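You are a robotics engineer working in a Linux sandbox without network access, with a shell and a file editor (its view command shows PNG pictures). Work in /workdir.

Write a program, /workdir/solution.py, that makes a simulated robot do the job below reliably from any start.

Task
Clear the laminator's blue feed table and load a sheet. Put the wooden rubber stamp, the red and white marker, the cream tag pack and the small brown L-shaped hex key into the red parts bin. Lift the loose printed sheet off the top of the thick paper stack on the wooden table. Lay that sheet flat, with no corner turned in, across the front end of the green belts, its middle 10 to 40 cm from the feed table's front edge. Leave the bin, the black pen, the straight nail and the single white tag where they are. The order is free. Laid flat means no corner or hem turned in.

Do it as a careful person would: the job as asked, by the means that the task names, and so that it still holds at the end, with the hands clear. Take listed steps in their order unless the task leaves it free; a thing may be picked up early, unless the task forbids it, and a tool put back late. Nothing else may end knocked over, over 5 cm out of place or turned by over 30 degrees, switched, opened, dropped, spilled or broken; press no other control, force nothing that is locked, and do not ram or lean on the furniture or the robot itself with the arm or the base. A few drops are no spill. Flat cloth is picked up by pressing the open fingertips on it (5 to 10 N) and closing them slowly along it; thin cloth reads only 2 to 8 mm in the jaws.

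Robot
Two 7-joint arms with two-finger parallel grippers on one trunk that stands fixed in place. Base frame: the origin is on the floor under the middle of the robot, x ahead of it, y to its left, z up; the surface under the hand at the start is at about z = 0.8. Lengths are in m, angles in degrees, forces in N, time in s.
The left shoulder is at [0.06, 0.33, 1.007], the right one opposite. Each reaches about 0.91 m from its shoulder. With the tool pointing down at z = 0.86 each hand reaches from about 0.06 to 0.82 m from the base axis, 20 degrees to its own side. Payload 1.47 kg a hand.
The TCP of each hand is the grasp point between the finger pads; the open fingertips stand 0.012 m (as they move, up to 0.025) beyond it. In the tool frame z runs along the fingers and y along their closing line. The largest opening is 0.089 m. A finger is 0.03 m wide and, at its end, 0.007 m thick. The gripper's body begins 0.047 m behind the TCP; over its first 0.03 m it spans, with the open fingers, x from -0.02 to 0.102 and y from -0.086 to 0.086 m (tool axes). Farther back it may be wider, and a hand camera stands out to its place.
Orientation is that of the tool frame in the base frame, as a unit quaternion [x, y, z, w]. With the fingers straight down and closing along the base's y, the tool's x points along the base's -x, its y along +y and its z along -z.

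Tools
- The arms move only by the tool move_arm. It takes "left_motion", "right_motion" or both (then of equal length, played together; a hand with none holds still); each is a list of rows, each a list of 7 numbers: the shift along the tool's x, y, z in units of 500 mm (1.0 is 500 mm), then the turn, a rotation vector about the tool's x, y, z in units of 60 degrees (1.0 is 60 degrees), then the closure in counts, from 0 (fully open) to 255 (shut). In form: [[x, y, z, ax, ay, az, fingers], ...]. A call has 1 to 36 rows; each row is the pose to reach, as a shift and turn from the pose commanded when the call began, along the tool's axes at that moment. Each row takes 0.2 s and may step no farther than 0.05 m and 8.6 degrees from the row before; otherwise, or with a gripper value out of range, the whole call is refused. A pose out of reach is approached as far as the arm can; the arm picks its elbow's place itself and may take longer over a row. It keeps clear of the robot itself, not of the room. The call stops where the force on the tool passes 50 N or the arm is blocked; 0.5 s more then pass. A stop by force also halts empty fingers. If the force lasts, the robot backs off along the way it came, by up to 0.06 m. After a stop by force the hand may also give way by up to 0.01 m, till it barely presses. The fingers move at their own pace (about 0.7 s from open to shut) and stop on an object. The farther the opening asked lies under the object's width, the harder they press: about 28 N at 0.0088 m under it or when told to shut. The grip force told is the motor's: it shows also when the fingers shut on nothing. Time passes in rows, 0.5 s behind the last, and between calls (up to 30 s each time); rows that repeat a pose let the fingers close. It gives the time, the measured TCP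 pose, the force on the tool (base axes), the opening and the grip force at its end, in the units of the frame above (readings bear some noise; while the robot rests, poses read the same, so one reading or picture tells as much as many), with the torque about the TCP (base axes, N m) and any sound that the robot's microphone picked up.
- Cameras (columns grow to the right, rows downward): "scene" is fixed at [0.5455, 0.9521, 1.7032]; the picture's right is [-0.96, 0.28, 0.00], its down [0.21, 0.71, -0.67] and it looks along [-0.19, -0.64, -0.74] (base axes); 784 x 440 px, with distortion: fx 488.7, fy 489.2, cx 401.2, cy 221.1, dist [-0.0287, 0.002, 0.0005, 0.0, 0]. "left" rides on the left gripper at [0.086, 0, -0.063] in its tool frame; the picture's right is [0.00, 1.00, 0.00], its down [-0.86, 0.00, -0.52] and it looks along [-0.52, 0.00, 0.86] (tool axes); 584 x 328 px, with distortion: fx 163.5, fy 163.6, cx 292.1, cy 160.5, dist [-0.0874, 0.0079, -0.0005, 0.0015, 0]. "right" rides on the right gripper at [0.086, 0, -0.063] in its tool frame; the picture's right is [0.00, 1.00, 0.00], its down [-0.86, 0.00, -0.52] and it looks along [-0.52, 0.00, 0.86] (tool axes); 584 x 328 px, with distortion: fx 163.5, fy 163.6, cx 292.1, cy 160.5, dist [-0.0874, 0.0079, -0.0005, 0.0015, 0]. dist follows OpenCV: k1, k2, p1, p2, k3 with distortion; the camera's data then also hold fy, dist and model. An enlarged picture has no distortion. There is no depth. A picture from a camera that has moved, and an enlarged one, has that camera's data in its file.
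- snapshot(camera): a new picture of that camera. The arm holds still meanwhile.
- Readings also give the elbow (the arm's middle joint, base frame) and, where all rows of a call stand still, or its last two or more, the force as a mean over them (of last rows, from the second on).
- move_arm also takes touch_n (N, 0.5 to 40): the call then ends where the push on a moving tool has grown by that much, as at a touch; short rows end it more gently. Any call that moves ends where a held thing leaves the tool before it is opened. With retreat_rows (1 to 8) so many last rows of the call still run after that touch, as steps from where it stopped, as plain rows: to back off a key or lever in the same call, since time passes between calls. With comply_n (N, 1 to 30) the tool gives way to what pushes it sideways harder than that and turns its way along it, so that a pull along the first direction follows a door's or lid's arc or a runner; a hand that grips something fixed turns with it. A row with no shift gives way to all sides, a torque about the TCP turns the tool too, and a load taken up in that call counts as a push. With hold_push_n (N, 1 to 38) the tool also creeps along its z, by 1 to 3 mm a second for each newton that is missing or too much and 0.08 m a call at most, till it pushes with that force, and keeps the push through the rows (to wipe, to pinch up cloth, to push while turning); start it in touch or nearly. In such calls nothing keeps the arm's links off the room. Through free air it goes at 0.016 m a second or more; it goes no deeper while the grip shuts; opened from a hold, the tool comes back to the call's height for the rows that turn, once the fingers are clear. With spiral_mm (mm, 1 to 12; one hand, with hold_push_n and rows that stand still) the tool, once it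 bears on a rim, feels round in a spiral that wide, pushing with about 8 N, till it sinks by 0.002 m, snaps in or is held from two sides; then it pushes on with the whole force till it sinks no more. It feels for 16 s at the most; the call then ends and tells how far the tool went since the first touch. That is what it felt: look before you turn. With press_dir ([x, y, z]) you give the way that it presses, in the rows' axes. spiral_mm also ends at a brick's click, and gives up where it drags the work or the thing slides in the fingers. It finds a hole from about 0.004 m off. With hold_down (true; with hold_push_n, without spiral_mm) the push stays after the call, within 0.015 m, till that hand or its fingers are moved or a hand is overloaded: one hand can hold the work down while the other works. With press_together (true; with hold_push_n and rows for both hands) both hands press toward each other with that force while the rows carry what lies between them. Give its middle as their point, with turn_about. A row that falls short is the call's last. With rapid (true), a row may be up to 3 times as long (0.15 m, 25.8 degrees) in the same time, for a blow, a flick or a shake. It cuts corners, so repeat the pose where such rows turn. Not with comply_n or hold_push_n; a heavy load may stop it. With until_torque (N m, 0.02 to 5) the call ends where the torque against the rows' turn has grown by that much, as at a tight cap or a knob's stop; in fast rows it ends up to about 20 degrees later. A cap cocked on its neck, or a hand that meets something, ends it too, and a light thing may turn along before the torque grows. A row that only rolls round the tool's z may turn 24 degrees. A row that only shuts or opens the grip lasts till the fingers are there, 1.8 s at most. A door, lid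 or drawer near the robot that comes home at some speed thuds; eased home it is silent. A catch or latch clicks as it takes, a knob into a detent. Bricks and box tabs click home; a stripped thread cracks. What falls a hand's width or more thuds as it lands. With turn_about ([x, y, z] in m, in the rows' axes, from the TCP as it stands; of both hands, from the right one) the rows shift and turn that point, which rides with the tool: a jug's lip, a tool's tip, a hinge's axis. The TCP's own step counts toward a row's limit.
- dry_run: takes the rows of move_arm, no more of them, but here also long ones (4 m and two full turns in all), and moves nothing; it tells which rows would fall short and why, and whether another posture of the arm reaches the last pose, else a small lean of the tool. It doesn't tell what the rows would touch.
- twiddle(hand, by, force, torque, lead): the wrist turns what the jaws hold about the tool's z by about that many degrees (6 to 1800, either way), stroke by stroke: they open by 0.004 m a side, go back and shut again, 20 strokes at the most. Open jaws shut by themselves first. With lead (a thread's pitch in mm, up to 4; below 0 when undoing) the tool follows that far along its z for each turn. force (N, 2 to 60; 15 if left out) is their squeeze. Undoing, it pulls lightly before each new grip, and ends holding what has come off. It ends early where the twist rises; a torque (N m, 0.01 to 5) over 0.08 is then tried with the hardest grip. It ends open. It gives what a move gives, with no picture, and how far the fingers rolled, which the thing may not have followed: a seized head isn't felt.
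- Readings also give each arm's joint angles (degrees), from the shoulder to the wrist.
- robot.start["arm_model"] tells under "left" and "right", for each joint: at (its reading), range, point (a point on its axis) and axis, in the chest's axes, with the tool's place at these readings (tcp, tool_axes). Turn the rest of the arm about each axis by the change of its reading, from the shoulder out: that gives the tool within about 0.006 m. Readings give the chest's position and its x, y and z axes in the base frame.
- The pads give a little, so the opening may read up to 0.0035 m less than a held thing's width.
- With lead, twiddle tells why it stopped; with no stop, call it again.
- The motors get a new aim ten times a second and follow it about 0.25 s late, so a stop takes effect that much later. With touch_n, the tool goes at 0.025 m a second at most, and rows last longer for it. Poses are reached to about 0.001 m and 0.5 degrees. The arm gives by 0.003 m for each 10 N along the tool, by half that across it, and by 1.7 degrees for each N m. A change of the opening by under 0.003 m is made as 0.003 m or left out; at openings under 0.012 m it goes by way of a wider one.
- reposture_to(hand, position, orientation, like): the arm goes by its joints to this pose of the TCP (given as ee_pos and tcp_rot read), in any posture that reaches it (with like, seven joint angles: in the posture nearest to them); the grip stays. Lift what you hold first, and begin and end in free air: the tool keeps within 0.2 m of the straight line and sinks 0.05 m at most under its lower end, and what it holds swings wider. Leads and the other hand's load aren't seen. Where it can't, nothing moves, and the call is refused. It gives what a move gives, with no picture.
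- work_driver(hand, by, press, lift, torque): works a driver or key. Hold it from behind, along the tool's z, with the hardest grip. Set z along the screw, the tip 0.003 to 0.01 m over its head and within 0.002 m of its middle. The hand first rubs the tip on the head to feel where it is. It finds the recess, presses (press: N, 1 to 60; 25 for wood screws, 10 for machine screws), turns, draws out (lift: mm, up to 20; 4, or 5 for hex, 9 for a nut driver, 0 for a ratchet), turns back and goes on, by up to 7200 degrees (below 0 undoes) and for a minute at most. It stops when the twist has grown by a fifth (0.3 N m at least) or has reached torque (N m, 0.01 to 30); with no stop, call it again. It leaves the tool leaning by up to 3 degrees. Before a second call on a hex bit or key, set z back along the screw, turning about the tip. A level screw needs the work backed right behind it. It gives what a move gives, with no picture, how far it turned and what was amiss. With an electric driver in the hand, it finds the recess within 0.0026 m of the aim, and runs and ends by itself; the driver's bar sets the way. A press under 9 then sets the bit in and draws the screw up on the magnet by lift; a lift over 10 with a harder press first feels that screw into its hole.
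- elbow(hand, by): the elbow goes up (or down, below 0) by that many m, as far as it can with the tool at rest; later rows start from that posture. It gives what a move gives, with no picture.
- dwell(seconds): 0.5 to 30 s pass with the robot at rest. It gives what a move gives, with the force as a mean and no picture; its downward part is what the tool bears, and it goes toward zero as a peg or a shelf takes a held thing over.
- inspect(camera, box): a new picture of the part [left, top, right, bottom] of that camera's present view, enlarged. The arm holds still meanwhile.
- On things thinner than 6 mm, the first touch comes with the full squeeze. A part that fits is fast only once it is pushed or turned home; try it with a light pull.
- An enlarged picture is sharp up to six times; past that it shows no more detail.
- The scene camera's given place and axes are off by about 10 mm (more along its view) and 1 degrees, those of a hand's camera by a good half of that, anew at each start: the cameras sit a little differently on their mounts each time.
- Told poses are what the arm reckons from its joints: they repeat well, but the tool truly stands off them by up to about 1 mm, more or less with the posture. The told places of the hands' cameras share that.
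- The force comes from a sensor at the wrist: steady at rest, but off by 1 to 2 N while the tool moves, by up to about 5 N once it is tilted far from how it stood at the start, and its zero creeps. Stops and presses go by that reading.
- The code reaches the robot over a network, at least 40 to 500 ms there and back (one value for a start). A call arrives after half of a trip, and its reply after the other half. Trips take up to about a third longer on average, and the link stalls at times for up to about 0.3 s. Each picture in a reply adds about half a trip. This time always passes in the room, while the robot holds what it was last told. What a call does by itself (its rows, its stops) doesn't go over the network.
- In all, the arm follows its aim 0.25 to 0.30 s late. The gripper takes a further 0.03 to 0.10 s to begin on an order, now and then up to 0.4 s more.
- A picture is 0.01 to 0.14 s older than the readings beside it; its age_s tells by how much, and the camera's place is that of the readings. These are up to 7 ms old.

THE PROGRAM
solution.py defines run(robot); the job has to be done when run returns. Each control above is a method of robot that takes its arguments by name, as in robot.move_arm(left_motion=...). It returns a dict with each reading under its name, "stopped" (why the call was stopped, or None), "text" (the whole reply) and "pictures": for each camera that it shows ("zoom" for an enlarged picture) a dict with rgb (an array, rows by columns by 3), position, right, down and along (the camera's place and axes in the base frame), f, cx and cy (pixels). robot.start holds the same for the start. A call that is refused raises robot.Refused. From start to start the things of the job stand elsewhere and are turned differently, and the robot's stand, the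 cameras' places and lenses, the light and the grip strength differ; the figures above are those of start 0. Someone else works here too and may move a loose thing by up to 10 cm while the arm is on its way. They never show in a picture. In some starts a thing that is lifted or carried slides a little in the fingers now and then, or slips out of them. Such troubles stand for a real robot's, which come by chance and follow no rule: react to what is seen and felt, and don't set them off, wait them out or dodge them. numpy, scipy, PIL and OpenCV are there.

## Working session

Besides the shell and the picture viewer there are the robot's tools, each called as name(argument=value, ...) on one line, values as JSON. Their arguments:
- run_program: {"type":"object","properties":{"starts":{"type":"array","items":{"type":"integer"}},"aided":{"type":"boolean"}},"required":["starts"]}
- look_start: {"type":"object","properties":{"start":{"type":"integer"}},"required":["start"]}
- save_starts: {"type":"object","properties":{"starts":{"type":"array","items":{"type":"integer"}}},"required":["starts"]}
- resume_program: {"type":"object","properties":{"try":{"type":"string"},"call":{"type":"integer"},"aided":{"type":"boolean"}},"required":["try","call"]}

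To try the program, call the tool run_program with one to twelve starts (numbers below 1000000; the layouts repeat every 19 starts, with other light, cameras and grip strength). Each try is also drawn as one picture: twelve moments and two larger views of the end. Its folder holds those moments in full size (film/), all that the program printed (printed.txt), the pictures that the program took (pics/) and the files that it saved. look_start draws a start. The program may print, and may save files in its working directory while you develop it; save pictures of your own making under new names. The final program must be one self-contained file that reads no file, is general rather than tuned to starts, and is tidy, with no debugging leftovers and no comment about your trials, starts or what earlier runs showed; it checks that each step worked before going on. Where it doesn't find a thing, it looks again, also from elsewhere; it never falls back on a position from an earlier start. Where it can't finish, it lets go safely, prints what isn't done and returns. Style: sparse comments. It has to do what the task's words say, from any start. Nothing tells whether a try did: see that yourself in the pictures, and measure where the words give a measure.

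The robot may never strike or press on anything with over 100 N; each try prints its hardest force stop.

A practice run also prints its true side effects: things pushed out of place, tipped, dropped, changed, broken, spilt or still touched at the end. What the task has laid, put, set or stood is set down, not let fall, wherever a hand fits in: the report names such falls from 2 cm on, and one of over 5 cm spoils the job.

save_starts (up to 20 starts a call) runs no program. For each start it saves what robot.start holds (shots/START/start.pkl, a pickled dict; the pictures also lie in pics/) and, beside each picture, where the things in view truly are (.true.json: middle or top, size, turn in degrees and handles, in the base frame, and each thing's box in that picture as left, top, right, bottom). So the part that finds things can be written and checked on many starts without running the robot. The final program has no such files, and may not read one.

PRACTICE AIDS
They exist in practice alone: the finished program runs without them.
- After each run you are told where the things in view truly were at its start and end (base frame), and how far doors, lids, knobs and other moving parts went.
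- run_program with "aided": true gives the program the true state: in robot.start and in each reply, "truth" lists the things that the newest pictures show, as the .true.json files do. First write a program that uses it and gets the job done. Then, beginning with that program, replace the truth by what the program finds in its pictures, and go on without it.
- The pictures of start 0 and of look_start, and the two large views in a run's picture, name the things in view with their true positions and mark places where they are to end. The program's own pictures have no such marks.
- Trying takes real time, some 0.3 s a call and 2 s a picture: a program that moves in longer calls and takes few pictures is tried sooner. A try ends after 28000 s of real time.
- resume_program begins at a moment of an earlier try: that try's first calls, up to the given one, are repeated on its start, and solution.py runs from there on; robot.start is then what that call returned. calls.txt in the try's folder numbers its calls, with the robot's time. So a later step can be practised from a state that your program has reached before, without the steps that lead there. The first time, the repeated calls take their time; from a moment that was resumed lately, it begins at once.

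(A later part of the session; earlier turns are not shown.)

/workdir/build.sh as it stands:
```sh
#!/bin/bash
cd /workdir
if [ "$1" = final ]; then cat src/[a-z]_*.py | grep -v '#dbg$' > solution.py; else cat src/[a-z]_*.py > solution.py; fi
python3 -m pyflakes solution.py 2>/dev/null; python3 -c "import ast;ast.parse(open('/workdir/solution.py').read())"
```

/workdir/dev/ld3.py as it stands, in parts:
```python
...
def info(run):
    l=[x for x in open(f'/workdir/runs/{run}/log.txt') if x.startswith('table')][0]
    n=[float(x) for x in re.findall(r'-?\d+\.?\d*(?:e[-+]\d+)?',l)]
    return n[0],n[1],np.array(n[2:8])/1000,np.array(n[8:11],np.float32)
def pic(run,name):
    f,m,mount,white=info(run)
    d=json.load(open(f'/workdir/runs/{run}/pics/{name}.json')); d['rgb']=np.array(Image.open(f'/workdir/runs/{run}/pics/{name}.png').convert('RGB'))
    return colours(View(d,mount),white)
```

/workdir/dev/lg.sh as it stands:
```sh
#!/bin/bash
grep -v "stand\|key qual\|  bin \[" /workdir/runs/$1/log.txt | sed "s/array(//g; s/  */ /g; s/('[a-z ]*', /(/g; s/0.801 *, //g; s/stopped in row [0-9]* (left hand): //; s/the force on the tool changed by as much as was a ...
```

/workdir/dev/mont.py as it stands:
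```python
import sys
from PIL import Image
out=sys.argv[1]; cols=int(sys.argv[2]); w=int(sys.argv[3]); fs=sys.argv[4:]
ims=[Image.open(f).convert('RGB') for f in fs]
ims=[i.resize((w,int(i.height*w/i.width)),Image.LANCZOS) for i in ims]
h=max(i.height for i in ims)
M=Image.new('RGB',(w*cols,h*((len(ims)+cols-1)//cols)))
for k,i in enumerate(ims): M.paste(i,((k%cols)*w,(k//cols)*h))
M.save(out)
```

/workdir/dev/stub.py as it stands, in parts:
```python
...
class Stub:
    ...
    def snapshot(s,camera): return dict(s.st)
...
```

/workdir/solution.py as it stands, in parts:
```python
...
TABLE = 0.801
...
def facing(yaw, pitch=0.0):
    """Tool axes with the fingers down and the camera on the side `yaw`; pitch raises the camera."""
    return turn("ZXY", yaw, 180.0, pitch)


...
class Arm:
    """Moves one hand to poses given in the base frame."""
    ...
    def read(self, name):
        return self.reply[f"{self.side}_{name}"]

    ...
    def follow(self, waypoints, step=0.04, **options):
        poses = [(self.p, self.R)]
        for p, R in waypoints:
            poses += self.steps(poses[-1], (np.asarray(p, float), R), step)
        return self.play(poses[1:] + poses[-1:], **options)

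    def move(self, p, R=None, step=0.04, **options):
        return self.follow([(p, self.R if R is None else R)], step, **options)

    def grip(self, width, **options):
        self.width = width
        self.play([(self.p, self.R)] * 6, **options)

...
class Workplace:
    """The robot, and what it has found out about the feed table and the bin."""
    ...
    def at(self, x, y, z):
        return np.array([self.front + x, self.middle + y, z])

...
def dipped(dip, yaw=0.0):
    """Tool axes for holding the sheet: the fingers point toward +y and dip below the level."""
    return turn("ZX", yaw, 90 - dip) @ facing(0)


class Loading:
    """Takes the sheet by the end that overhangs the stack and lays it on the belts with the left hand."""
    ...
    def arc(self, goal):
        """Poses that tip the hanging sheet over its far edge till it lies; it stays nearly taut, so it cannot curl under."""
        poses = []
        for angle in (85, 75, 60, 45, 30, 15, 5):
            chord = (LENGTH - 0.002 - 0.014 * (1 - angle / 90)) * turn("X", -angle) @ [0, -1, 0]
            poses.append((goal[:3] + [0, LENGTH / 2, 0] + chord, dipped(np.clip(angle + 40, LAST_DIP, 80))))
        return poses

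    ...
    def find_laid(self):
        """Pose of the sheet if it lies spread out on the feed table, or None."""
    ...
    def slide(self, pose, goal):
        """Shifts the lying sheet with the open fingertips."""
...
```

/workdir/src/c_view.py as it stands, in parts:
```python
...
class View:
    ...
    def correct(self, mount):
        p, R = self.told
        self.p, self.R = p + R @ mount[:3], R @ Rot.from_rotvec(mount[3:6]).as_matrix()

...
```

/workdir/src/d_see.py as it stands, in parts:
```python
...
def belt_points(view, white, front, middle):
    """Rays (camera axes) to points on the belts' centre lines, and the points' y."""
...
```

View /workdir/runs/020_start119/film.png

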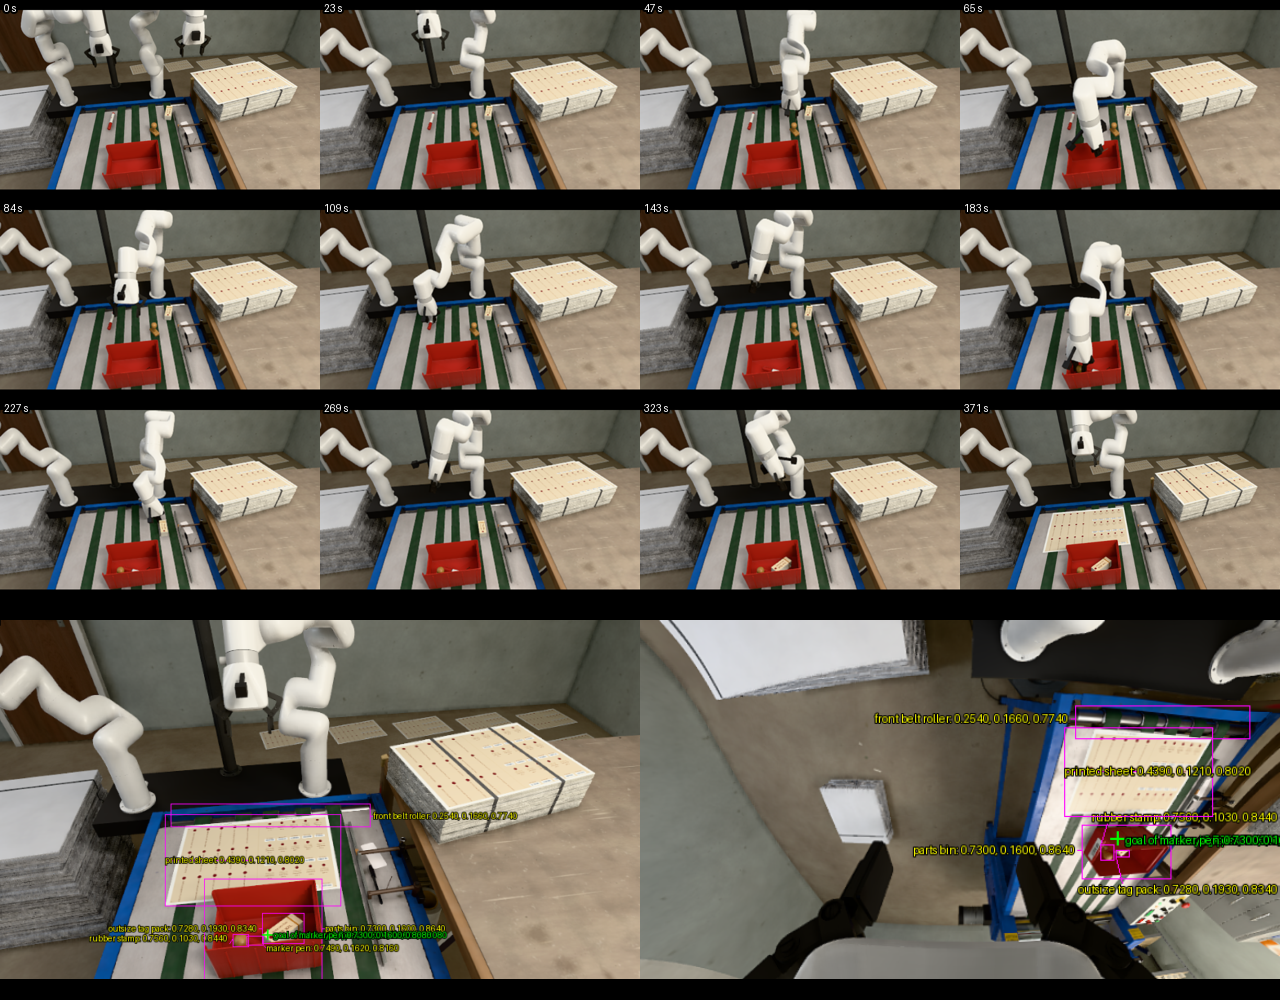

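```bash
cd /workdir && dev/lg.sh 020_start128 | head -24; echo; dev/lg.sh 020_start116 | head -30; grep "key qual" runs/020_start116/log.txt; echo; dev/lg.sh 020_start114 | sed -n 18,60p
```

```text
table 0.19200000000000006 0.16371404418519514 [-2.5803 -1.1498 6.0457 3.6251 -0.6705 -8.4522] [1.0749 1. 0.991 ]
survey {'stamp': ([ 0.4917, 0.1543, -177.2413])), 'tag pack': ([ 0.3945, 0.219 , -157.8683])), 'marker': ([0.5481, 0.0305, 0.4276])), 'hex key': ([ 0.4571, 0.3836, -128.2584]))}
plan hex key [-197. 0. 0. 23. -15. -89. -26. 11. 4.] [ 3. 6. 29. 57. 54.] 40 0.063
close hex key [-1.733 2.0639 0. 0.912 ]
 stop left touch[0.4474, 0.3853, 0.8219] [0.3, 0.2, 0.6] 0.064
 down [ 0.0001 -0. -0.0056] [0.3, 0.2, 0.6]
 stop left the held thing left the tool; the commanded pose is now the [0.4486, 0.3853, 0.8244] [-0.1, 0.1, 0.3] 0.0531
 gripped [ 0.0013 -0. -0.0031] 0.0218 [-0.6, -0.6, 6.0]
 lifted 0.0218 [29.5, -18.7, -34.3, 131.4, -11.6, 64.6, -85.6] [0.0292, 0.3821, 1.2981]
 over bin 0.884 [25.5, 38.9, -27.7, 69.6, 45.9, 66.6, -57.2] [0.269, 0.257, 1.206]
 put [ 0. 0. -0.0044] 0.0218 [0.0, -0.2, 0.1]
 in bin hex key [ 0.7484 0.1338 0.805 -53.1299] [ 0.7525 0.1438 0.805 -89.2296]
survey {'stamp': ([ 0.492 , 0.1548, -173.5448])), 'tag pack': ([ 0.3944, 0.2193, -157.2456])), 'marker': ([0.5477, 0.0309, 0.4276]))}
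plan marker [ 63. 14. -1. 5. -1. -61. 0. -3. 0.] [22. 9. 18. 24. 54.] 0 0.035
close marker [-0.2249 -1.0284 0. 0.4276]
 down [0. 0. 0.] [-0.2, -0.2, 0.2]
 gripped [0. 0. 0.] 0.0166 [-0.2, -0.4, 0.3]
 lifted 0.0166 [3.6, 12.3, 33.5, 105.8, -18.3, 54.1, 46.2] [0.163, 0.294, 1.284]
 over bin 0.7434312210200927 [-8.9, 47.7, 37.8, 54.9, -16.3, 76.1, -41.5] [0.3069, 0.3358, 1.1739]
 stop left touch [0.7336, 0.1632, 0.8387] [-0.2, 0.3, 0.3] 0.0166
 put [ 0.0006 -0.0003 0.0032] 0.0166 [-0.2, 0.3, 0.3]
 in bin marker [ 0.7366 0.1577 0.805 -60.9192] [ 0.7339 0.1586 0.8084 -61.3637]
survey {'stamp': ([ 0.4913, 0.1546, -174.4689])), 'tag pack': ([ 0.394 , 0.2193, -157.2456]))}
plan tag pack [221. 11. -28. -1. -50. 180. 4. -2. 12.] [22. 11. 17. 16. 4.] 180 0.057

table 0.19100000000000006 0.11355944600250949 [ 0.2514 9.223 1.8845 -7.701 6.8227 2.4296] [1.0147 1. 1.0136]
survey {'stamp': ([ 0.509 , 0.171 , 60.9241])), 'tag pack': ([ 0.3278, 0.112 , -77.7722])), 'marker': ([ 0.4009, -0.0424, -14.9931])), 'hex key': ([ 0.5144, 0.0397, -108.2437]))}
plan hex key [243. 0. 0. 9. 20. -60. -8. 3. 0.] [36. 8. 21. 18. 54.] 0 0.04
close hex key [-21.1815 -35.7537 0. 179.5903]
Trying again: the hex key is no longer where it lay.
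 in bin hex key [0.6774 0.1994 0.805 4.2391] [ 0.7297 0.1088 0.805 -0.0687]
survey {'stamp': ([ 0.5091, 0.1703, -120.9378])), 'tag pack': ([ 0.328 , 0.1125, -79.0178])), 'marker': ([ 0.401 , -0.0429, -14.5655])), 'hex key': ([ 0.5144, 0.0394, -108.2448]))}
plan hex key [-166. 0. 0. 9. 21. -61. -7. 4. 0.] [36. 8. 21. 17. 54.] 0 0.04
close hex key [-20.7686 -35.6197 0. 180.8118]
Trying again: the hex key is no longer where it lay.
 in bin hex key [0.6766 0.1988 0.805 4.9885] [ 0.7292 0.1093 0.805 -0.0687]
survey {'stamp': ([ 0.5091, 0.1706, -120. ])), 'tag pack': ([ 0.3269, 0.1119, -77.7722])), 'marker': ([ 0.4007, -0.0428, -14.9931])), 'hex key': ([ 0.5024, 0.0031, 71.7341]))}
plan hex key [ -1. 0. 0. 12. 27. 120. 3. -8. 0.] [36. 7. 19. 16. 54.] -180 0.04
close hex key [-9.1281 0.4385 0. 0.0012]
 stop left touch [0.4931, 0.0036, 0.8265] [0.1, -0.1, 0.4] 0.0404
 down [-0.0002 0.0001 -0.001 ] [0.1, -0.1, 0.4]
 gripped [-0.0002 0.0001 -0.001 ] 0.0216 [-1.5, 0.2, 6.7]
 lifted 0.0216 [29.9, 13.7, 7.9, 98.8, -2.0, 67.4, -70.2] [0.16, 0.264, 1.279]
 over bin 0.9617773530817009 [19.6, 46.0, -4.4, 49.9, -1.2, 76.4, -43.4] [0.294, 0.251, 1.1729]
 put [ 0. 0. -0.0001] 0.0216 [0.3, -0.1, -0.2]
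 in bin hex key [ 0.7395 0.1355 0.805 120.5668] [ 0.7414 0.1362 0.805 119.8975]
survey {'stamp': ([ 0.5086, 0.1701, -119.0759])), 'tag pack': ([ 0.3271, 0.1121, -77.9394])), 'marker': ([ 0.4008, -0.0428, -14.9931]))}
plan marker [ 18. 10. 1. 7. 12. -62. 0. 1. 1.] [35. 8. 16. 17. 54.] 0 0.035
close marker [ 1.2364 -0.1428 0. 0. ]
 down [0. 0. 0.] [0.1, 0.0, 0.1]
 gripped [0. 0. 0.] 0.0168 [-0.1, 0.0, 0.5]
 lifted 0.0168 [28.5, 0.3, 21.4, 117.4, -7.3, 54.3, 38.8] [0.095, 0.2889, 1.3]
 over bin 0.9075738125802311 [8.4, 46.7, 13.9, 49.7, -4.4, 76.3, -43.7] [0.3041, 0.281, 1.1711]
 stop left touch [0.7346, 0.1232, 0.8382] [0.2, -0.1, 0.5] 0.0168
 put [ 0.0003 -0.0002 0.003 ] 0.0168 [0.2, -0.1, 0.5]
   key quality 0.6 0
   key quality 0.96 1
   key quality 0.34 -1
   key quality 0.6 0
   key quality 0.96 1
   key quality 0.48 -1
   key quality 0.6 0
   key quality 1.0 1
   key quality 0.95 1
   key quality 0.14 1
   key quality 0.2 -1
   key quality 0.02 1
   key quality 0.03 1

 over bin 0.8803418803418803 [6.7, 47.6, 17.5, 48.5, -5.7, 77.6, -43.9] [0.3071, 0.285, 1.1671]
 stop left touch [0.7335, 0.1209, 0.8404] [0.3, 0.5, 0.7] 0.0168
 put [0.0004 0. 0.0042] 0.0168 [0.3, 0.5, 0.7]
 in bin marker [ 0.7369 0.1173 0.805 -62.645 ] [ 0.7348 0.1175 0.8102 -62.4955]
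survey {'stamp': ([ 0.5096, -0.1097, 81.2276])), 'tag pack': ([ 0.3349, -0.0373, -84.6228]))}
plan tag pack [ 3. 14. 19. 2. -26. -47. 0. 4. 15.] [44. 10. 17. 19. 4.] 0 0.057
close tag pack [-0.6306 1.0052 -0. 1.2456]
 down [0. 0. 0.] [0.2, 0.3, 0.2]
 gripped [0. 0. 0.] 0.0392 [0.2, 0.5, 0.3]
 stop left the held thing left the tool; the commanded pose is now the [0.3368, -0.0533, 0.9851] [0.5, 0.1, 0.2] 0.0164
 lifted 0.0164 [29.0, -9.0, 21.3, 126.6, 14.0, 50.7, -40.6] [0.0529, 0.3119, 1.3042]
Trying again: the tag pack slipped out.
 stop left touch [0.3366, -0.0536, 0.8648] [0.2, 0.2, 0.1] 0.0
 in bin tag pack None [0.7302 0.1094 0.805 0. ]
survey {'stamp': ([ 0.5097, -0.1095, 82.1517])), 'tag pack': ([ 0.3468, -0.0509, -86.4911]))}
plan tag pack [-17. 13. 25. 0. -6. -0. -3. 1. 16.] [44. 11. 18. 19. 5.] 0 0.057
close tag pack [-2.8102 0.1122 -0. -0.6228]
 down [0. 0. 0.] [-0.1, 0.4, -0.1]
 gripped [0. 0. 0.] 0.0392 [0.1, 0.5, 0.0]
 stop left the held thing left the tool; the commanded pose is now the [0.3452, -0.0724, 0.979] [0.3, 0.4, 0.0] 0.0
 lifted 0.0 [24.0, -3.9, 27.4, 122.1, 11.8, 51.1, -42.2] [0.0741, 0.297, 1.303]
Trying again: the tag pack slipped out.
 in bin tag pack None [0.7297 0.1094 0.805 0.2428]
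survey {'stamp': ([ 0.5098, -0.1098, -97.8483])), 'tag pack': ([ 0.3478, -0.0639, -106.7544]))}
plan tag pack [172. 13. -18. 0. -8. 135. 0. -1. 17.] [24. 10. 17. 18. 4.] 180 0.057
close tag pack [ 1.6037 1.3604 -0. 0. ]
 down [0. 0. 0.] [0.2, 0.0, 0.1]
 gripped [0. 0. 0.] 0.038 [0.4, 0.3, 0.0]
 lifted 0.038 [-1.6, 16.3, 65.6, 103.3, -23.8, 80.8, 143.6] [0.164, 0.285, 1.282]
 over bin 0.7228637413394919 [-7.3, 59.2, 65.5, 48.3, -50.5, 81.1, -9.6] [0.327, 0.3161, 1.1379]
 stop left touch [0.741, 0.0898, 0.8637] [0.3, 0.3, 0.2] 0.038
 put [ 0.0008 -0.0004 0.004 ] 0.038 [0.3, 0.3, 0.2]
 in bin tag pack [ 0.7257 0.105 0.8263 130.9254] [ 0.7296 0.1011 0.8263 135.0053]
survey {'stamp': ([ 0.51 , -0.1093, 82.1517]))}
plan stamp [233. 18. 0. -18. -57. 132. -1. -0. 10.] [47. 9. 13. 33. 13.] -127 0.049
close stamp [ -1.4151 1.577 0. -182.7724]
 down [0. 0. 0.] [0.4, 0.8, -0.1]
 gripped [0. 0. 0.] 0.0312 [1.0, 1.1, 0.3]
 lifted 0.0312 [-8.4, 29.3, 66.3, 93.3, -33.8, 58.8, 19.7] [0.2271, 0.3058, 1.252]
 over bin 0.7847222222222222 [3.6, 43.1, 42.2, 58.7, -40.4, 74.7, 45.8] [0.2858, 0.2802, 1.1939]
 put [ 0. 0. -0.0098] 0.0312 [0.4, -0.1, 0.3]
 in bin stamp [ 0.7121 0.0539 0.805 132.2848] [ 0.7115 0.0523 0.805 131.9515]
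survey {}
```

```bash
cd /workdir && ls runs/020_start119/film runs/020_start119/pics | head -70; tail -22 runs/020_start119/calls.txt | cut -c1-200
```

```text
runs/020_start119/film:
00_0s.png
01_23s.png
02_47s.png
03_65s.png
04_84s.png
05_109s.png
06_143s.png
07_183s.png
08_227s.png
09_269s.png
10_323s.png
11_371s.png

runs/020_start119/pics:
000_left.json
000_left.png
000_right.json
000_right.png
000_scene.json
000_scene.png
005_left.json
005_left.png
009_left.json
009_left.png
011_left.json
011_left.png
014_left.json
014_left.png
016_left.json
016_left.png
020_left.json
020_left.png
022_zoom.json
022_zoom.png
025_zoom.json
025_zoom.png
026_zoom.json
026_zoom.png
029_zoom.json
029_zoom.png
041_left.json
041_left.png
052_zoom.json
052_zoom.png
054_zoom.json
054_zoom.png
055_zoom.json
055_zoom.png
058_zoom.json
058_zoom.png
061_zoom.json
061_zoom.png
071_left.json
071_left.png
081_zoom.json
081_zoom.png
084_zoom.json
084_zoom.png
085_zoom.json
085_zoom.png
087_zoom.json
087_zoom.png
090_zoom.json
090_zoom.png
099_left.json
099_left.png
108_zoom.json
108_zoom.png
110_zoom.json
138 316.8 s move_arm
139 317.0 s inspect
140 317.3 s inspect
141 322.9 s move_arm
142 323.2 s inspect
143 327.6 s move_arm
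144 327.9 s snapshot
145 330.3 s move_arm
146 332.6 s reposture_to
147 334.9 s move_arm
148 338.6 s move_arm
149 340.9 s move_arm
150 342.7 s move_arm
151 347.8 s move_arm
152 351.4 s move_arm
153 359.3 s move_arm
154 361.2 s move_arm
155 363.3 s move_arm
156 365.8 s move_arm
157 367.7 s move_arm
158 370.2 s move_arm
159 370.4 s inspect
```

```bash
cd /workdir && cat dev/e7.py | head -60; cat > dev/e11.py <<'EOF'


def run(robot):
    import sys; sys.stdout = open("log.txt", "w", 1); np.set_printoptions(precision=4, suppress=True, linewidth=200)
    arm = Arm(robot, "left")
    arm.width = 0.0
    def show(tag):
        r = robot.snapshot(camera="scene")
        for t in r.get("truth", []):
            if t.get("name") == "printed sheet": print(tag, arm.p, arm.read("opening"), t)
    class P: pass
    place = P(); place.front, place.middle = 0.191, 0.1635
    place.at = lambda x, y, z: np.array([place.front + x, place.middle + y, z])
    L = Loading.__new__(Loading); L.place, L.arm = place, arm
    goal = np.r_[place.at(0.245, -0.008, TABLE), 90.0]
    show("start")
    x = 0.245
    hang = [(place.at(x, y, z), dipped(dip)) for y, z, dip in ((0.15, 1.33, 25), (0.17, 1.275, 65))]
    arm.follow(hang, 0.02)
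    show("hang")
    arm.follow(L.arc(goal), 0.018)
    show("arc")
    arm.grip(0.03)
    show("open")
    arm.move(arm.p + [0, -0.025, 0.01], dipped(80), step=0.006)
    show("away")
    arm.move([*arm.p[:2], 1.0], facing(0))
    show("up")
EOF
cat src/[a-y]_*.py dev/e11.py > solution.py
```

```text
def slant(pitch, yaw=0.0):
    return turn("ZX", yaw, 90 - pitch) @ facing(0)

def run(robot):
    import sys, pickle; sys.stdout = open("log.txt", "w", 1); np.set_printoptions(precision=3, suppress=True, linewidth=200)
    robot.start = dict(robot.dwell(seconds=0.5), pictures=robot.snapshot(camera='left')['pictures'])
    place = Workplace(robot); arm = place.left
    def T(n='printed sheet'):
        t=[t for t in robot.snapshot(camera='scene')['truth'] if t['name']==n]
        return t[0] if t else None
    def show(tag):
        t=T(); c=np.array(t['own_corners']) if t else None
        print(tag, arm.p, arm.read('opening'), np.round(arm.read('joint angles')), arm.read('elbow'), t and (np.array(t['centre']), (c[1]+c[2])/2, (c[0]+c[3])/2, t['lies_open']))
    b=T('feed belts')['top']; place.front, place.middle = b[0]-0.25, b[1]
    c=np.array(T()['corners']); c=c[np.argsort(c[:,1])]; edge=c[:2].mean(0); yaw=heading(c[2:].mean(0)-edge)-90
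    arm.width=0.043
    arm.move(place.at(0.25,0.1,1.15), facing(0))
    arm.reposture(place.at(0.25,0.15,1.15), slant(0,yaw), like=[10,0,0,120,-70,100,45]); show('pre')
    R=slant(0,yaw)
    arm.move(edge-0.07*R[:,2],R); arm.move(edge-0.002*R[:,2],touch_n=3); arm.grip(0); show('pinch')
    x=0.19
    arm.follow([(edge+0.04*UP,R)],step=0.012); show('lift')
    arm.follow([(place.at(x,0.3,1.25),slant(20,yaw/2)),(place.at(x,0.22,1.37),slant(40))],step=0.025); show('high')
    arm.follow([(place.at(x,0.18,1.34),slant(70))],step=0.02); show('off')
    for k in range(4):
        arm.follow([(place.at(x,0.1,1.28),slant(75)),(place.at(x,0.18,1.34),slant(70))],step=0.01); show('wave')
    arm.follow([(place.at(x,0.2,1.27),slant(85))],step=0.02); show('hang')
    for a in (85,75,60,45,30,15,5):
        L=0.455-0.014*(1-a/90)
        arm.follow([(place.at(x,0.222-L*np.cos(np.radians(a)),TABLE+L*np.sin(np.radians(a))),slant(np.clip(a+10,62,85)))],step=0.015); show('lay')
    arm.grip(0.03); show('open')
    arm.follow([(arm.p+[0,-0.025,0.01],slant(80))],step=0.006); show('out')
    arm.move(arm.p+0.15*UP,facing(0)); show('end')
```

resume_program(try="020_start119", call=151, aided=true)

```text
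start 119: the program ran to its end; ended at 369 s after 12 calls; force stops 0; side effects: none; picture: runs/021_start119/film.png
truly, at the start (base frame, m): rubber stamp middle [0.502, 0.271, 0.84], turned -150.0 degrees; parts bin middle [0.73, 0.16, 0.864], turned 0.0 degrees; outsize tag pack middle [0.367, 0.372, 0.819], turned 165.0 degrees; marker pen middle [0.381, 0.019, 0.809], turned -6.0 degrees; printed sheet middle [0.395, 0.761, 1.048], its own corners [[0.2, 0.955, 1.048], [0.291, 0.507, 1.048], [0.59, 0.568, 1.048], [0.499, 1.016, 1.048]], 100% lying open; feed belts top [0.44, 0.165, 0.802], turned -90.0 degrees; printed sheet bundle middle [0.394, 0.791, 1.032], turned -79.0 degrees; printed sheet bundle middle [0.395, 0.791, 1.009], turned -78.0 degrees; guide clamp screw middle [0.5, 0.538, 0.859], turned to 0.0 degrees (shut 0.0, open 180.0); printed sheet bundle middle [0.396, 0.791, 0.987], turned -79.0 degrees; printed sheet bundle middle [0.395, 0.791, 0.964], turned -79.0 degrees; front belt roller middle [0.254, 0.166, 0.774], turned to 0.0 degrees (shut 0.0, open 360.0); printed sheet bundle middle [0.395, 0.791, 0.941], turned -79.0 degrees; blank tag middle [0.487, 0.461, 0.8], its own corners [[0.434, 0.471, 0.8], [0.443, 0.43, 0.8], [0.539, 0.451, 0.8], [0.53, 0.492, 0.8]], 100% lying open; side guide middle [0.576, 0.447, 0.823], slid to 0.0 (shut 0.0, open 0.03); pen cap middle [0.551, 0.443, 0.805], turned -89.0 degrees
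truly, at the end (base frame, m): rubber stamp middle [0.756, 0.103, 0.844], turned -111.0 degrees; parts bin middle [0.73, 0.16, 0.864], turned 0.0 degrees; outsize tag pack middle [0.728, 0.193, 0.834], turned 132.0 degrees; marker pen middle [0.749, 0.162, 0.816], turned -117.0 degrees; printed sheet middle [0.434, 0.162, 0.802], its own corners [[0.283, 0.391, 0.802], [0.28, -0.066, 0.802], [0.585, -0.068, 0.802], [0.588, 0.389, 0.802]], 100% lying open; feed belts top [0.44, 0.165, 0.802], turned -90.0 degrees; front belt roller middle [0.254, 0.166, 0.774], turned to 0.0 degrees (shut 0.0, open 360.0); knee stop middle [0.218, -0.155, 0.695], slid to 0.0 (shut 0.0, open 0.008)
truly, parts that move: guide clamp screw turns from 0 (shut) to 180 (open) degrees: 0 at the start, 0 to 0 on the way, 0 at the end; front belt roller turns from 0 (shut) to 360 (open) degrees: 0 at the start, 0 to 0 on the way, 0 at the end; side guide slides from 0 (shut) to 30 (open) mm: 0 at the start, 0 to 0 on the way, 0 at the end; knee stop slides from 0 (shut) to 8 (open) mm: 0 at the start, 0 to 0 on the way, 0 at the end; conveyor belts slides from 0 (shut) to 500000 (open) mm: 0 at the start, 0 to 0 on the way, 0 at the end
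```

```bash
cd /workdir && cut -c1-420 runs/021_start119/log.txt; python3 dev/mont.py m.png 3 520 runs/021_start119/pics/*scene.png | tail -1; ls runs/021_start119/pics
```

```text
start [0.4359 0.3226 1.43  ] 0.0016 {'name': 'printed sheet', 'centre': [0.43, 0.461, 1.274], 'corners': [[0.587, 0.325, 1.438], [0.576, 0.544, 1.06], [0.271, 0.542, 1.069], [0.283, 0.324, 1.447]], 'top_z': 1.447, 'own_corners': [[0.271, 0.542, 1.069], [0.283, 0.324, 1.447], [0.587, 0.325, 1.438], [0.576, 0.544, 1.06]], 'lies_open': 0.51}
hang [0.436  0.3335 1.275 ] 0.0016 {'name': 'printed sheet', 'centre': [0.437, 0.4, 1.059], 'corners': [[0.587, 0.336, 1.277], [0.59, 0.431, 0.971], [0.286, 0.427, 0.927], [0.282, 0.333, 1.274]], 'top_z': 1.277, 'own_corners': [[0.288, 0.425, 0.832], [0.282, 0.333, 1.274], [0.587, 0.336, 1.277], [0.592, 0.409, 0.84]], 'lies_open': 0.23}
arc [ 0.436  -0.0561  0.8395] 0.0016 {'name': 'printed sheet', 'centre': [0.434, 0.151, 0.804], 'corners': [[0.583, -0.073, 0.833], [0.588, 0.378, 0.802], [0.283, 0.38, 0.802], [0.282, -0.072, 0.834]], 'top_z': 0.84, 'own_corners': [[0.283, 0.38, 0.802], [0.282, -0.072, 0.834], [0.583, -0.073, 0.833], [0.588, 0.378, 0.802]], 'lies_open': 1.0}
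open [ 0.436  -0.0561  0.8395] 0.0296 {'name': 'printed sheet', 'centre': [0.434, 0.162, 0.804], 'corners': [[0.585, -0.067, 0.817], [0.588, 0.39, 0.802], [0.283, 0.391, 0.802], [0.28, -0.065, 0.817]], 'top_z': 0.824, 'own_corners': [[0.283, 0.391, 0.802], [0.28, -0.065, 0.817], [0.585, -0.067, 0.817], [0.588, 0.39, 0.802]], 'lies_open': 1.0}
away [ 0.436  -0.0811  0.8495] 0.0296 {'name': 'printed sheet', 'centre': [0.434, 0.162, 0.802], 'corners': [[0.585, -0.068, 0.802], [0.588, 0.389, 0.802], [0.283, 0.391, 0.802], [0.28, -0.066, 0.802]], 'top_z': 0.804, 'own_corners': [[0.283, 0.391, 0.802], [0.28, -0.066, 0.802], [0.585, -0.068, 0.802], [0.588, 0.389, 0.802]], 'lies_open': 1.0}
up [ 0.436  -0.0811  1.    ] 0.0296 {'name': 'printed sheet', 'centre': [0.434, 0.162, 0.802], 'corners': [[0.585, -0.068, 0.802], [0.588, 0.389, 0.802], [0.283, 0.391, 0.802], [0.28, -0.066, 0.802]], 'top_z': 0.804, 'own_corners': [[0.283, 0.391, 0.802], [0.28, -0.066, 0.802], [0.585, -0.068, 0.802], [0.588, 0.389, 0.802]], 'lies_open': 1.0}
185_scene.json
185_scene.png
187_scene.json
187_scene.png
190_scene.json
190_scene.png
192_scene.json
192_scene.png
194_scene.json
194_scene.png
196_scene.json
196_scene.png
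```

```bash
cd /workdir && sed -i 's/^    show("start")$//; s/^    show("hang")$//' dev/e11.py && cat src/[a-y]_*.py dev/e11.py > solution.py
```

```text
(no output)
```

resume_program(try="020_start119", call=151, aided=true)

```text
start 119: the program ran to its end; ended at 369 s after 10 calls; force stops 0; side effects: none; picture: runs/022_start119/film.png
truly, at the start (base frame, m): rubber stamp middle [0.502, 0.271, 0.84], turned -150.0 degrees; parts bin middle [0.73, 0.16, 0.864], turned 0.0 degrees; outsize tag pack middle [0.367, 0.372, 0.819], turned 165.0 degrees; marker pen middle [0.381, 0.019, 0.809], turned -6.0 degrees; printed sheet middle [0.395, 0.761, 1.048], its own corners [[0.2, 0.955, 1.048], [0.291, 0.507, 1.048], [0.59, 0.568, 1.048], [0.499, 1.016, 1.048]], 100% lying open; feed belts top [0.44, 0.165, 0.802], turned -90.0 degrees; printed sheet bundle middle [0.394, 0.791, 1.032], turned -79.0 degrees; printed sheet bundle middle [0.395, 0.791, 1.009], turned -78.0 degrees; guide clamp screw middle [0.5, 0.538, 0.859], turned to 0.0 degrees (shut 0.0, open 180.0); printed sheet bundle middle [0.396, 0.791, 0.987], turned -79.0 degrees; printed sheet bundle middle [0.395, 0.791, 0.964], turned -79.0 degrees; front belt roller middle [0.254, 0.166, 0.774], turned to 0.0 degrees (shut 0.0, open 360.0); printed sheet bundle middle [0.395, 0.791, 0.941], turned -79.0 degrees; blank tag middle [0.487, 0.461, 0.8], its own corners [[0.434, 0.471, 0.8], [0.443, 0.43, 0.8], [0.539, 0.451, 0.8], [0.53, 0.492, 0.8]], 100% lying open; side guide middle [0.576, 0.447, 0.823], slid to 0.0 (shut 0.0, open 0.03); pen cap middle [0.551, 0.443, 0.805], turned -89.0 degrees
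truly, at the end (base frame, m): rubber stamp middle [0.756, 0.103, 0.844], turned -111.0 degrees; parts bin middle [0.73, 0.16, 0.864], turned 0.0 degrees; outsize tag pack middle [0.728, 0.193, 0.834], turned 132.0 degrees; marker pen middle [0.749, 0.162, 0.816], turned -117.0 degrees; printed sheet middle [0.432, 0.162, 0.802], its own corners [[0.277, 0.389, 0.802], [0.281, -0.068, 0.802], [0.586, -0.065, 0.802], [0.582, 0.392, 0.802]], 100% lying open; feed belts top [0.44, 0.165, 0.802], turned -90.0 degrees; front belt roller middle [0.254, 0.166, 0.774], turned to 0.0 degrees (shut 0.0, open 360.0)
truly, parts that move: guide clamp screw turns from 0 (shut) to 180 (open) degrees: 0 at the start, 0 to 0 on the way, 0 at the end; front belt roller turns from 0 (shut) to 360 (open) degrees: 0 at the start, 0 to 0 on the way, 0 at the end; side guide slides from 0 (shut) to 30 (open) mm: 0 at the start, 0 to 0 on the way, 0 at the end
```

```bash
cd /workdir && cut -c1-420 runs/022_start119/log.txt; python3 dev/mont.py m.png 3 520 runs/022_start119/film/*.png | tail -1
```

```text
arc [ 0.436  -0.0561  0.8395] 0.0016 {'name': 'printed sheet', 'centre': [0.431, 0.152, 0.804], 'corners': [[0.584, -0.07, 0.835], [0.582, 0.381, 0.802], [0.277, 0.378, 0.802], [0.283, -0.074, 0.832]], 'top_z': 0.84, 'own_corners': [[0.277, 0.378, 0.802], [0.283, -0.074, 0.832], [0.584, -0.07, 0.835], [0.582, 0.381, 0.802]], 'lies_open': 1.0}
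open [ 0.436  -0.0561  0.8395] 0.0296 {'name': 'printed sheet', 'centre': [0.432, 0.162, 0.804], 'corners': [[0.586, -0.065, 0.816], [0.582, 0.392, 0.802], [0.277, 0.389, 0.802], [0.281, -0.067, 0.819]], 'top_z': 0.824, 'own_corners': [[0.277, 0.389, 0.802], [0.281, -0.067, 0.819], [0.586, -0.065, 0.816], [0.582, 0.392, 0.802]], 'lies_open': 1.0}
away [ 0.436  -0.0811  0.8495] 0.0296 {'name': 'printed sheet', 'centre': [0.432, 0.162, 0.802], 'corners': [[0.586, -0.065, 0.802], [0.582, 0.392, 0.802], [0.277, 0.389, 0.802], [0.281, -0.068, 0.802]], 'top_z': 0.804, 'own_corners': [[0.277, 0.389, 0.802], [0.281, -0.068, 0.802], [0.586, -0.065, 0.802], [0.582, 0.392, 0.802]], 'lies_open': 1.0}
up [ 0.436  -0.0811  1.    ] 0.0296 {'name': 'printed sheet', 'centre': [0.432, 0.162, 0.802], 'corners': [[0.586, -0.065, 0.802], [0.582, 0.392, 0.802], [0.277, 0.389, 0.802], [0.281, -0.068, 0.802]], 'top_z': 0.804, 'own_corners': [[0.277, 0.389, 0.802], [0.281, -0.068, 0.802], [0.586, -0.065, 0.802], [0.582, 0.392, 0.802]], 'lies_open': 1.0}
```

```bash
cd /workdir && cat > dev/e12.py <<'EOF'


def run(robot):
    import sys; sys.stdout = open("log.txt", "w", 1); np.set_printoptions(precision=4, suppress=True, linewidth=200)
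    robot.start = dict(robot.dwell(seconds=0.5), pictures=robot.snapshot(camera='left')['pictures'])
    place = Workplace(robot); arm = place.left
    place.front, place.middle = 0.191, 0.1635
    place.bin = np.array([0.73, 0.16, TABLE, 0])
    place.eye.white = np.array([1.0, 1, 1], np.float32)
    def show(tag):
        r = robot.snapshot(camera="scene")
        for t in r.get("truth", []):
            if t.get("name") == "printed sheet": print(tag, arm.p, arm.read("wrist_force"), t["centre"], t["own_corners"], t["lies_open"])
    L = Loading(place)
    show("start")
    for goal in (L.goal(), np.r_[place.at(0.2, -0.08, TABLE), 110], L.goal()):
        pose = L.find_laid()
        print("pose", pose, "goal", goal)
        L.slide(pose, goal)
        show("slid")
    print(L.find_laid())
EOF
grep "^table" runs/020_start119/log.txt; cat src/[a-y]_*.py dev/e12.py > solution.py
```

```text
table 0.19100000000000006 0.15250000000000086 [ 1.2725  0.3057 -6.8564  0.7276 -0.9634 -2.6421] [1.023  1.     0.9615]
```

resume_program(try="020_start119", call=159, aided=true)

```text
start 119: the program ran to its end; ended at 424 s after 29 calls; force stops 0; side effects: none; picture: runs/023_start119/film.png
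truly, at the start (base frame, m): rubber stamp middle [0.502, 0.271, 0.84], turned -150.0 degrees; parts bin middle [0.73, 0.16, 0.864], turned 0.0 degrees; outsize tag pack middle [0.367, 0.372, 0.819], turned 165.0 degrees; marker pen middle [0.381, 0.019, 0.809], turned -6.0 degrees; printed sheet middle [0.395, 0.761, 1.048], its own corners [[0.2, 0.955, 1.048], [0.291, 0.507, 1.048], [0.59, 0.568, 1.048], [0.499, 1.016, 1.048]], 100% lying open; feed belts top [0.44, 0.165, 0.802], turned -90.0 degrees; printed sheet bundle middle [0.394, 0.791, 1.032], turned -79.0 degrees; printed sheet bundle middle [0.395, 0.791, 1.009], turned -78.0 degrees; guide clamp screw middle [0.5, 0.538, 0.859], turned to 0.0 degrees (shut 0.0, open 180.0); printed sheet bundle middle [0.396, 0.791, 0.987], turned -79.0 degrees; printed sheet bundle middle [0.395, 0.791, 0.964], turned -79.0 degrees; front belt roller middle [0.254, 0.166, 0.774], turned to 0.0 degrees (shut 0.0, open 360.0); printed sheet bundle middle [0.395, 0.791, 0.941], turned -79.0 degrees; blank tag middle [0.487, 0.461, 0.8], its own corners [[0.434, 0.471, 0.8], [0.443, 0.43, 0.8], [0.539, 0.451, 0.8], [0.53, 0.492, 0.8]], 100% lying open; side guide middle [0.576, 0.447, 0.823], slid to 0.0 (shut 0.0, open 0.03); pen cap middle [0.551, 0.443, 0.805], turned -89.0 degrees
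truly, at the end (base frame, m): rubber stamp middle [0.756, 0.103, 0.844], turned -111.0 degrees; parts bin middle [0.73, 0.16, 0.864], turned 0.0 degrees; outsize tag pack middle [0.728, 0.193, 0.834], turned 132.0 degrees; marker pen middle [0.75, 0.162, 0.816], turned -117.0 degrees; printed sheet middle [0.425, 0.145, 0.802], its own corners [[0.255, 0.361, 0.802], [0.29, -0.095, 0.802], [0.594, -0.071, 0.802], [0.559, 0.385, 0.802]], 100% lying open; feed belts top [0.44, 0.165, 0.802], turned -90.0 degrees; front belt roller middle [0.254, 0.166, 0.774], turned to 0.0 degrees (shut 0.0, open 360.0)
truly, parts that move: guide clamp screw turns from 0 (shut) to 180 (open) degrees: 0 at the start, 0 to 0 on the way, 0 at the end; front belt roller turns from 0 (shut) to 360 (open) degrees: 0 at the start, 0 to 0 on the way, 0 at the end; side guide slides from 0 (shut) to 30 (open) mm: 0 at the start, 0 to 0 on the way, 0 at the end
```

```bash
cd /workdir && cut -c1-420 runs/023_start119/log.txt | grep -v stand
```

```text
start [0.3906 0.1525 1.1796] [-0.3, -0.1, -0.6] [0.439, 0.121, 0.802] [[0.288, 0.351, 0.801], [0.284, -0.106, 0.802], [0.589, -0.109, 0.802], [0.593, 0.348, 0.801]] 1.0
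laid (array([ 0.44  ,  0.1214,  0.801 , 89.2565]), 40535.0) 0.853063114253846
pose [ 0.44    0.1214  0.801  89.2565] goal [ 0.436   0.1555  0.801  90.    ]
   stop left stopped in row 5 (left hand): the force on the tool changed by as much as was asked; the c [0.4407, 0.1202, 0.8148] [-0.4, 0.0, 1.0] 0.0888
slid [0.4365 0.1546 0.9959] [0.4, -0.2, -0.5] [0.445, 0.129, 0.802] [[0.282, 0.35, 0.802], [0.303, -0.106, 0.802], [0.607, -0.092, 0.802], [0.587, 0.364, 0.802]] 1.0
laid (array([  0.4458,   0.1286,   0.801 , -87.6795]), 40827.0) 0.849659736529937
pose [ 0.4458  0.1286  0.801  92.3205] goal [  0.391    0.0835   0.801  110.    ]
   stop left stopped in row 5 (left hand): the force on the tool changed by as much as was asked; the c [0.4471, 0.1279, 0.8149] [-0.3, 0.0, 0.4] 0.0888
slid [0.3915 0.0833 0.9968] [0.0, 0.1, -0.3] [0.402, 0.097, 0.802] [[0.196, 0.279, 0.802], [0.313, -0.163, 0.801], [0.608, -0.085, 0.802], [0.491, 0.357, 0.802]] 1.0
laid (array([  0.4042,   0.0981,   0.801 , -75.6795]), 40122.0) 0.8463842713695047
pose [  0.4042   0.0981   0.801  104.3205] goal [ 0.436   0.1555  0.801  90.    ]
   stop left stopped in row 5 (left hand): the force on the tool changed by as much as was asked; the c [0.4048, 0.0974, 0.815] [-0.2, -0.3, 0.6] 0.0888
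slid [0.4356 0.1563 0.9962] [0.1, -0.2, -0.4] [0.425, 0.145, 0.802] [[0.255, 0.361, 0.802], [0.29, -0.095, 0.802], [0.594, -0.071, 0.802], [0.559, 0.385, 0.802]] 1.0
laid (array([  0.4265,   0.1445,   0.801 , -86.1026]), 40777.0) 0.8537004082487177
[ 0.4265  0.1445  0.801  93.8974]
```

```bash
cd /workdir && grep "^table" runs/02*/log.txt runs/017*/log.txt | cut -c1-90; cat dev/ld3.py
```

```text
runs/020_start114/log.txt:table 0.19300000000000006 0.11403923597247179 [  3.8934   3.1637
runs/020_start115/log.txt:table 0.19300000000000006 0.21436772864996786 [-1.6462  0.3334  
runs/020_start116/log.txt:table 0.19100000000000006 0.11355944600250949 [ 0.2514  9.223   
runs/020_start117/log.txt:table 0.19100000000000006 0.11506788271251896 [ -4.4989   5.0787
runs/020_start118/log.txt:table 0.19400000000000006 0.1652407971944683 [ 0.5684  3.4973 -0
runs/020_start119/log.txt:table 0.19100000000000006 0.15250000000000086 [ 1.2725  0.3057 -
runs/020_start120/log.txt:table 0.19100000000000006 0.1655240725012345 [  6.0494   5.0485 
runs/020_start121/log.txt:table 0.18900000000000006 0.1147095468059196 [ -1.1176  -1.612  
runs/020_start126/log.txt:table 0.19200000000000006 0.11538070109976575 [ -4.4496  -2.6366
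runs/020_start127/log.txt:table 0.24300000000000005 0.06451898346943889 [ 0.4709 -1.2413  
runs/020_start128/log.txt:table 0.19200000000000006 0.16371404418519514 [-2.5803 -1.1498  
runs/020_start131/log.txt:table 0.19100000000000006 0.11571501120075622 [ -3.8143  -4.3983
runs/017_start100/log.txt:table 0.19000000000000006 0.16450634995978267 [  1.0281  -2.1081
runs/017_start103/log.txt:table 0.19100000000000006 0.11483506015043614 [ 3.1793  3.0067 -
runs/017_start104/log.txt:table 0.19100000000000006 0.16455892415992332 [-1.9269 -2.1633 -
runs/017_start106/log.txt:table 0.19300000000000006 0.11546745728419192 [ -3.8331  -1.8551
runs/017_start107/log.txt:table 0.19400000000000006 0.113731680363749 [-2.5473  2.569   2.
runs/017_start109/log.txt:table 0.19100000000000006 0.16505222841433226 [  2.8601   4.0111
runs/017_start110/log.txt:table 0.18900000000000006 0.11421013919950398 [ 3.2253 -3.9286 -
runs/017_start111/log.txt:table 0.19200000000000006 0.16535883219994918 [-2.0649  0.0687 -
runs/017_start112/log.txt:table 0.19100000000000006 0.11547936091484898 [-2.6385 -0.985  -
runs/017_start97/log.txt:table 0.19200000000000006 0.114536106829178 [ 3.8976 -1.6551  1.1
runs/017_start98/log.txt:table 0.19300000000000006 0.1152837803662933 [-2.1711  1.1967  3.
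runs/017_start99/log.txt:table 0.19200000000000006 0.16431820652415147 [-3.3975 -2.0067 -0
exec(open('/workdir/dev/ld.py').read())
import re
np.set_printoptions(precision=3)
def info(run):
    l=[x for x in open(f'/workdir/runs/{run}/log.txt') if x.startswith('table')][0]
    n=[float(x) for x in re.findall(r'-?\d+\.?\d*(?:e[-+]\d+)?',l)]
    return n[0],n[1],np.array(n[2:8])/1000,np.array(n[8:11],np.float32)
def pic(run,name):
    f,m,mount,white=info(run)
    d=json.load(open(f'/workdir/runs/{run}/pics/{name}.json')); d['rgb']=np.array(Image.open(f'/workdir/runs/{run}/pics/{name}.png').convert('RGB'))
    return colours(View(d,mount),white)
```

```bash
cd /workdir && ./build.sh && cat dev/ld.py && cat > dev/t6.py <<'EOF'
exec(open('/workdir/dev/ld3.py').read())
import glob,sys
for run in ['020_start119','020_start118']:
    f,m,mount,white=info(run)
    names=sorted(glob.glob(f'/workdir/runs/{run}/pics/0[0-2]*_left.png'))[1:7]
    views=[pic(run,n.split('/')[-1][:-4]) for n in names]
    for v in views: v.correct(np.zeros(6))
    rays, ys = zip(*[belt_points(v, white, f, 0.1525) for v in views])
    order=np.sort(np.concatenate(ys))
    h,e=np.histogram(order,np.arange(-0.2,0.5,0.005))
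    print(run,[(round(a,3),int(b)) for a,b in zip(e,h) if b])
EOF
python3 dev/t6.py
```

```text
exec(''.join(open(f'/workdir/src/{n}.py').read() for n in('a_head','c_view','d_see','d_sheet')))
import pickle,glob,time,json
from PIL import Image
np.set_printoptions(precision=1,suppress=True,linewidth=220)
def load(i):
    D=pickle.load(open(f'/workdir/runs/006_start{i}/D.pkl','rb')); T=D.pop('truth'); x0,y0,_=T['feed belts']['top']; xf=x0-0.25
    V={k:View(d[0]) for k,d in D.items()}
    for k,d in D.items(): V[k].hand=[q@d[2].T+d[1] for q in hand_parts(d[3])[:5]]
    white=table_white([V['A'],V['B']],xf,y0)
    m,mid=calibrate([V[k] for k in('A','B','C','D','Az0','Az1','Bz0','Cz0','S1')],white,xf,y0)
    for v in V.values(): v.correct(m); colours(v,white)
    return V,T,xf,y0,white,m,mid
def tpose(T,n): return np.r_[T[n]['centre'][:2],TABLE,T[n]['yaw']]
def draw(v,shape,pose,img=None,k=3,col=(255,255,0)):
    if img is None: img=cv2.resize(v.rgb,None,fx=k,fy=k,interpolation=cv2.INTER_CUBIC)
    for ps in shape.parts.values():
        for p in ps:
            uv=(v.project(placed(p,pose))+0.5)*k-0.5
            cv2.polylines(img,[cv2.convexHull(np.round(uv).astype(np.int32))],True,col,1)
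    return img
def classimg(v):
    c=v.classes; o=np.zeros((v.h,v.w,3),np.uint8)+60
    for n,col in dict(white=(220,220,220),cream=(255,240,150),wood=(170,110,40),red=(255,0,0)).items(): o[c[n]]=col
    o[v.hidden]=o[v.hidden]//2+np.array([0,0,100],np.uint8)
    return o
def save(ims,cols,f='/workdir/m.png'):
    ims=[np.dstack([i]*3) if i.ndim==2 else i for i in ims]
    h=max(i.shape[0] for i in ims); w=max(i.shape[1] for i in ims)
    M=np.zeros((h*((len(ims)+cols-1)//cols),w*cols,3),np.uint8)
    for k,i in enumerate(ims): M[k//cols*h:k//cols*h+i.shape[0],k%cols*w:k%cols*w+i.shape[1]]=i
    Image.fromarray(M).save(f)
020_start119 [(np.float64(-0.06), 87), (np.float64(-0.055), 250), (np.float64(0.07), 33), (np.float64(0.075), 212), (np.float64(0.16), 175), (np.float64(0.165), 73), (np.float64(0.265), 41), (np.float64(0.27), 110), (np.float64(0.37), 16)]
020_start118 [(np.float64(-0.07), 19), (np.float64(-0.065), 56), (np.float64(-0.06), 152), (np.float64(-0.055), 61), (np.float64(-0.05), 30), (np.float64(0.065), 30), (np.float64(0.07), 64), (np.float64(0.075), 91), (np.float64(0.08), 62), (np.float64(0.155), 37), (np.float64(0.16), 46), (np.float64(0.165), 83), (np.float64(0.17), 36), (np.float64(0.26), 5), (np.float64(0.265), 33), (np.float64(0.27), 44), (np.float64(0.275), 53), (np.float64(0.28), 4), (np.float64(0.365), 26), (np.float64(0.37), 14), (np.float64(0.375), 18), (np.float64(0.38), 13)]
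```

```bash
cd /workdir && cat > dev/t6.py <<'EOF'
exec(open('/workdir/dev/ld3.py').read())
import glob,sys
np.set_printoptions(precision=4)
for run,true in [('020_start119',.165),('020_start118',.165),('020_start114',.115),('020_start115',.215),('020_start127',.065),('020_start121',.115),('020_start128',.165)]:
    f,m,mount,white=info(run)
    names=sorted(glob.glob(f'/workdir/runs/{run}/pics/0[0-2]*_left.png'))[1:7]
    views=[pic(run,n.split('/')[-1][:-4]) for n in names]
    rays, ys = zip(*[belt_points(v, white, f, true) for v in views])
    y=np.concatenate(ys)-true
    print(run,np.array([np.median(y[abs(y-b)<0.02]) for b in (-.221,-.09,0,.106,.208)]))
EOF
python3 dev/t6.py
```

```text
020_start119 [-0.2226 -0.0902 -0.0002  0.1079  0.2093]
020_start118 [-0.2219 -0.0896  0.0003  0.1082  0.21  ]
020_start114 [-0.2226 -0.0905 -0.0006  0.107   0.2086]
020_start115 [-0.2221 -0.0902 -0.0005  0.1072  0.2086]
020_start127 [-0.2219 -0.0902 -0.0005  0.1073  0.2088]
020_start121 [-0.2219 -0.0899 -0.0001  0.1073  0.2093]
020_start128 [-0.2227 -0.0906 -0.0011  0.1065  0.2081]
```

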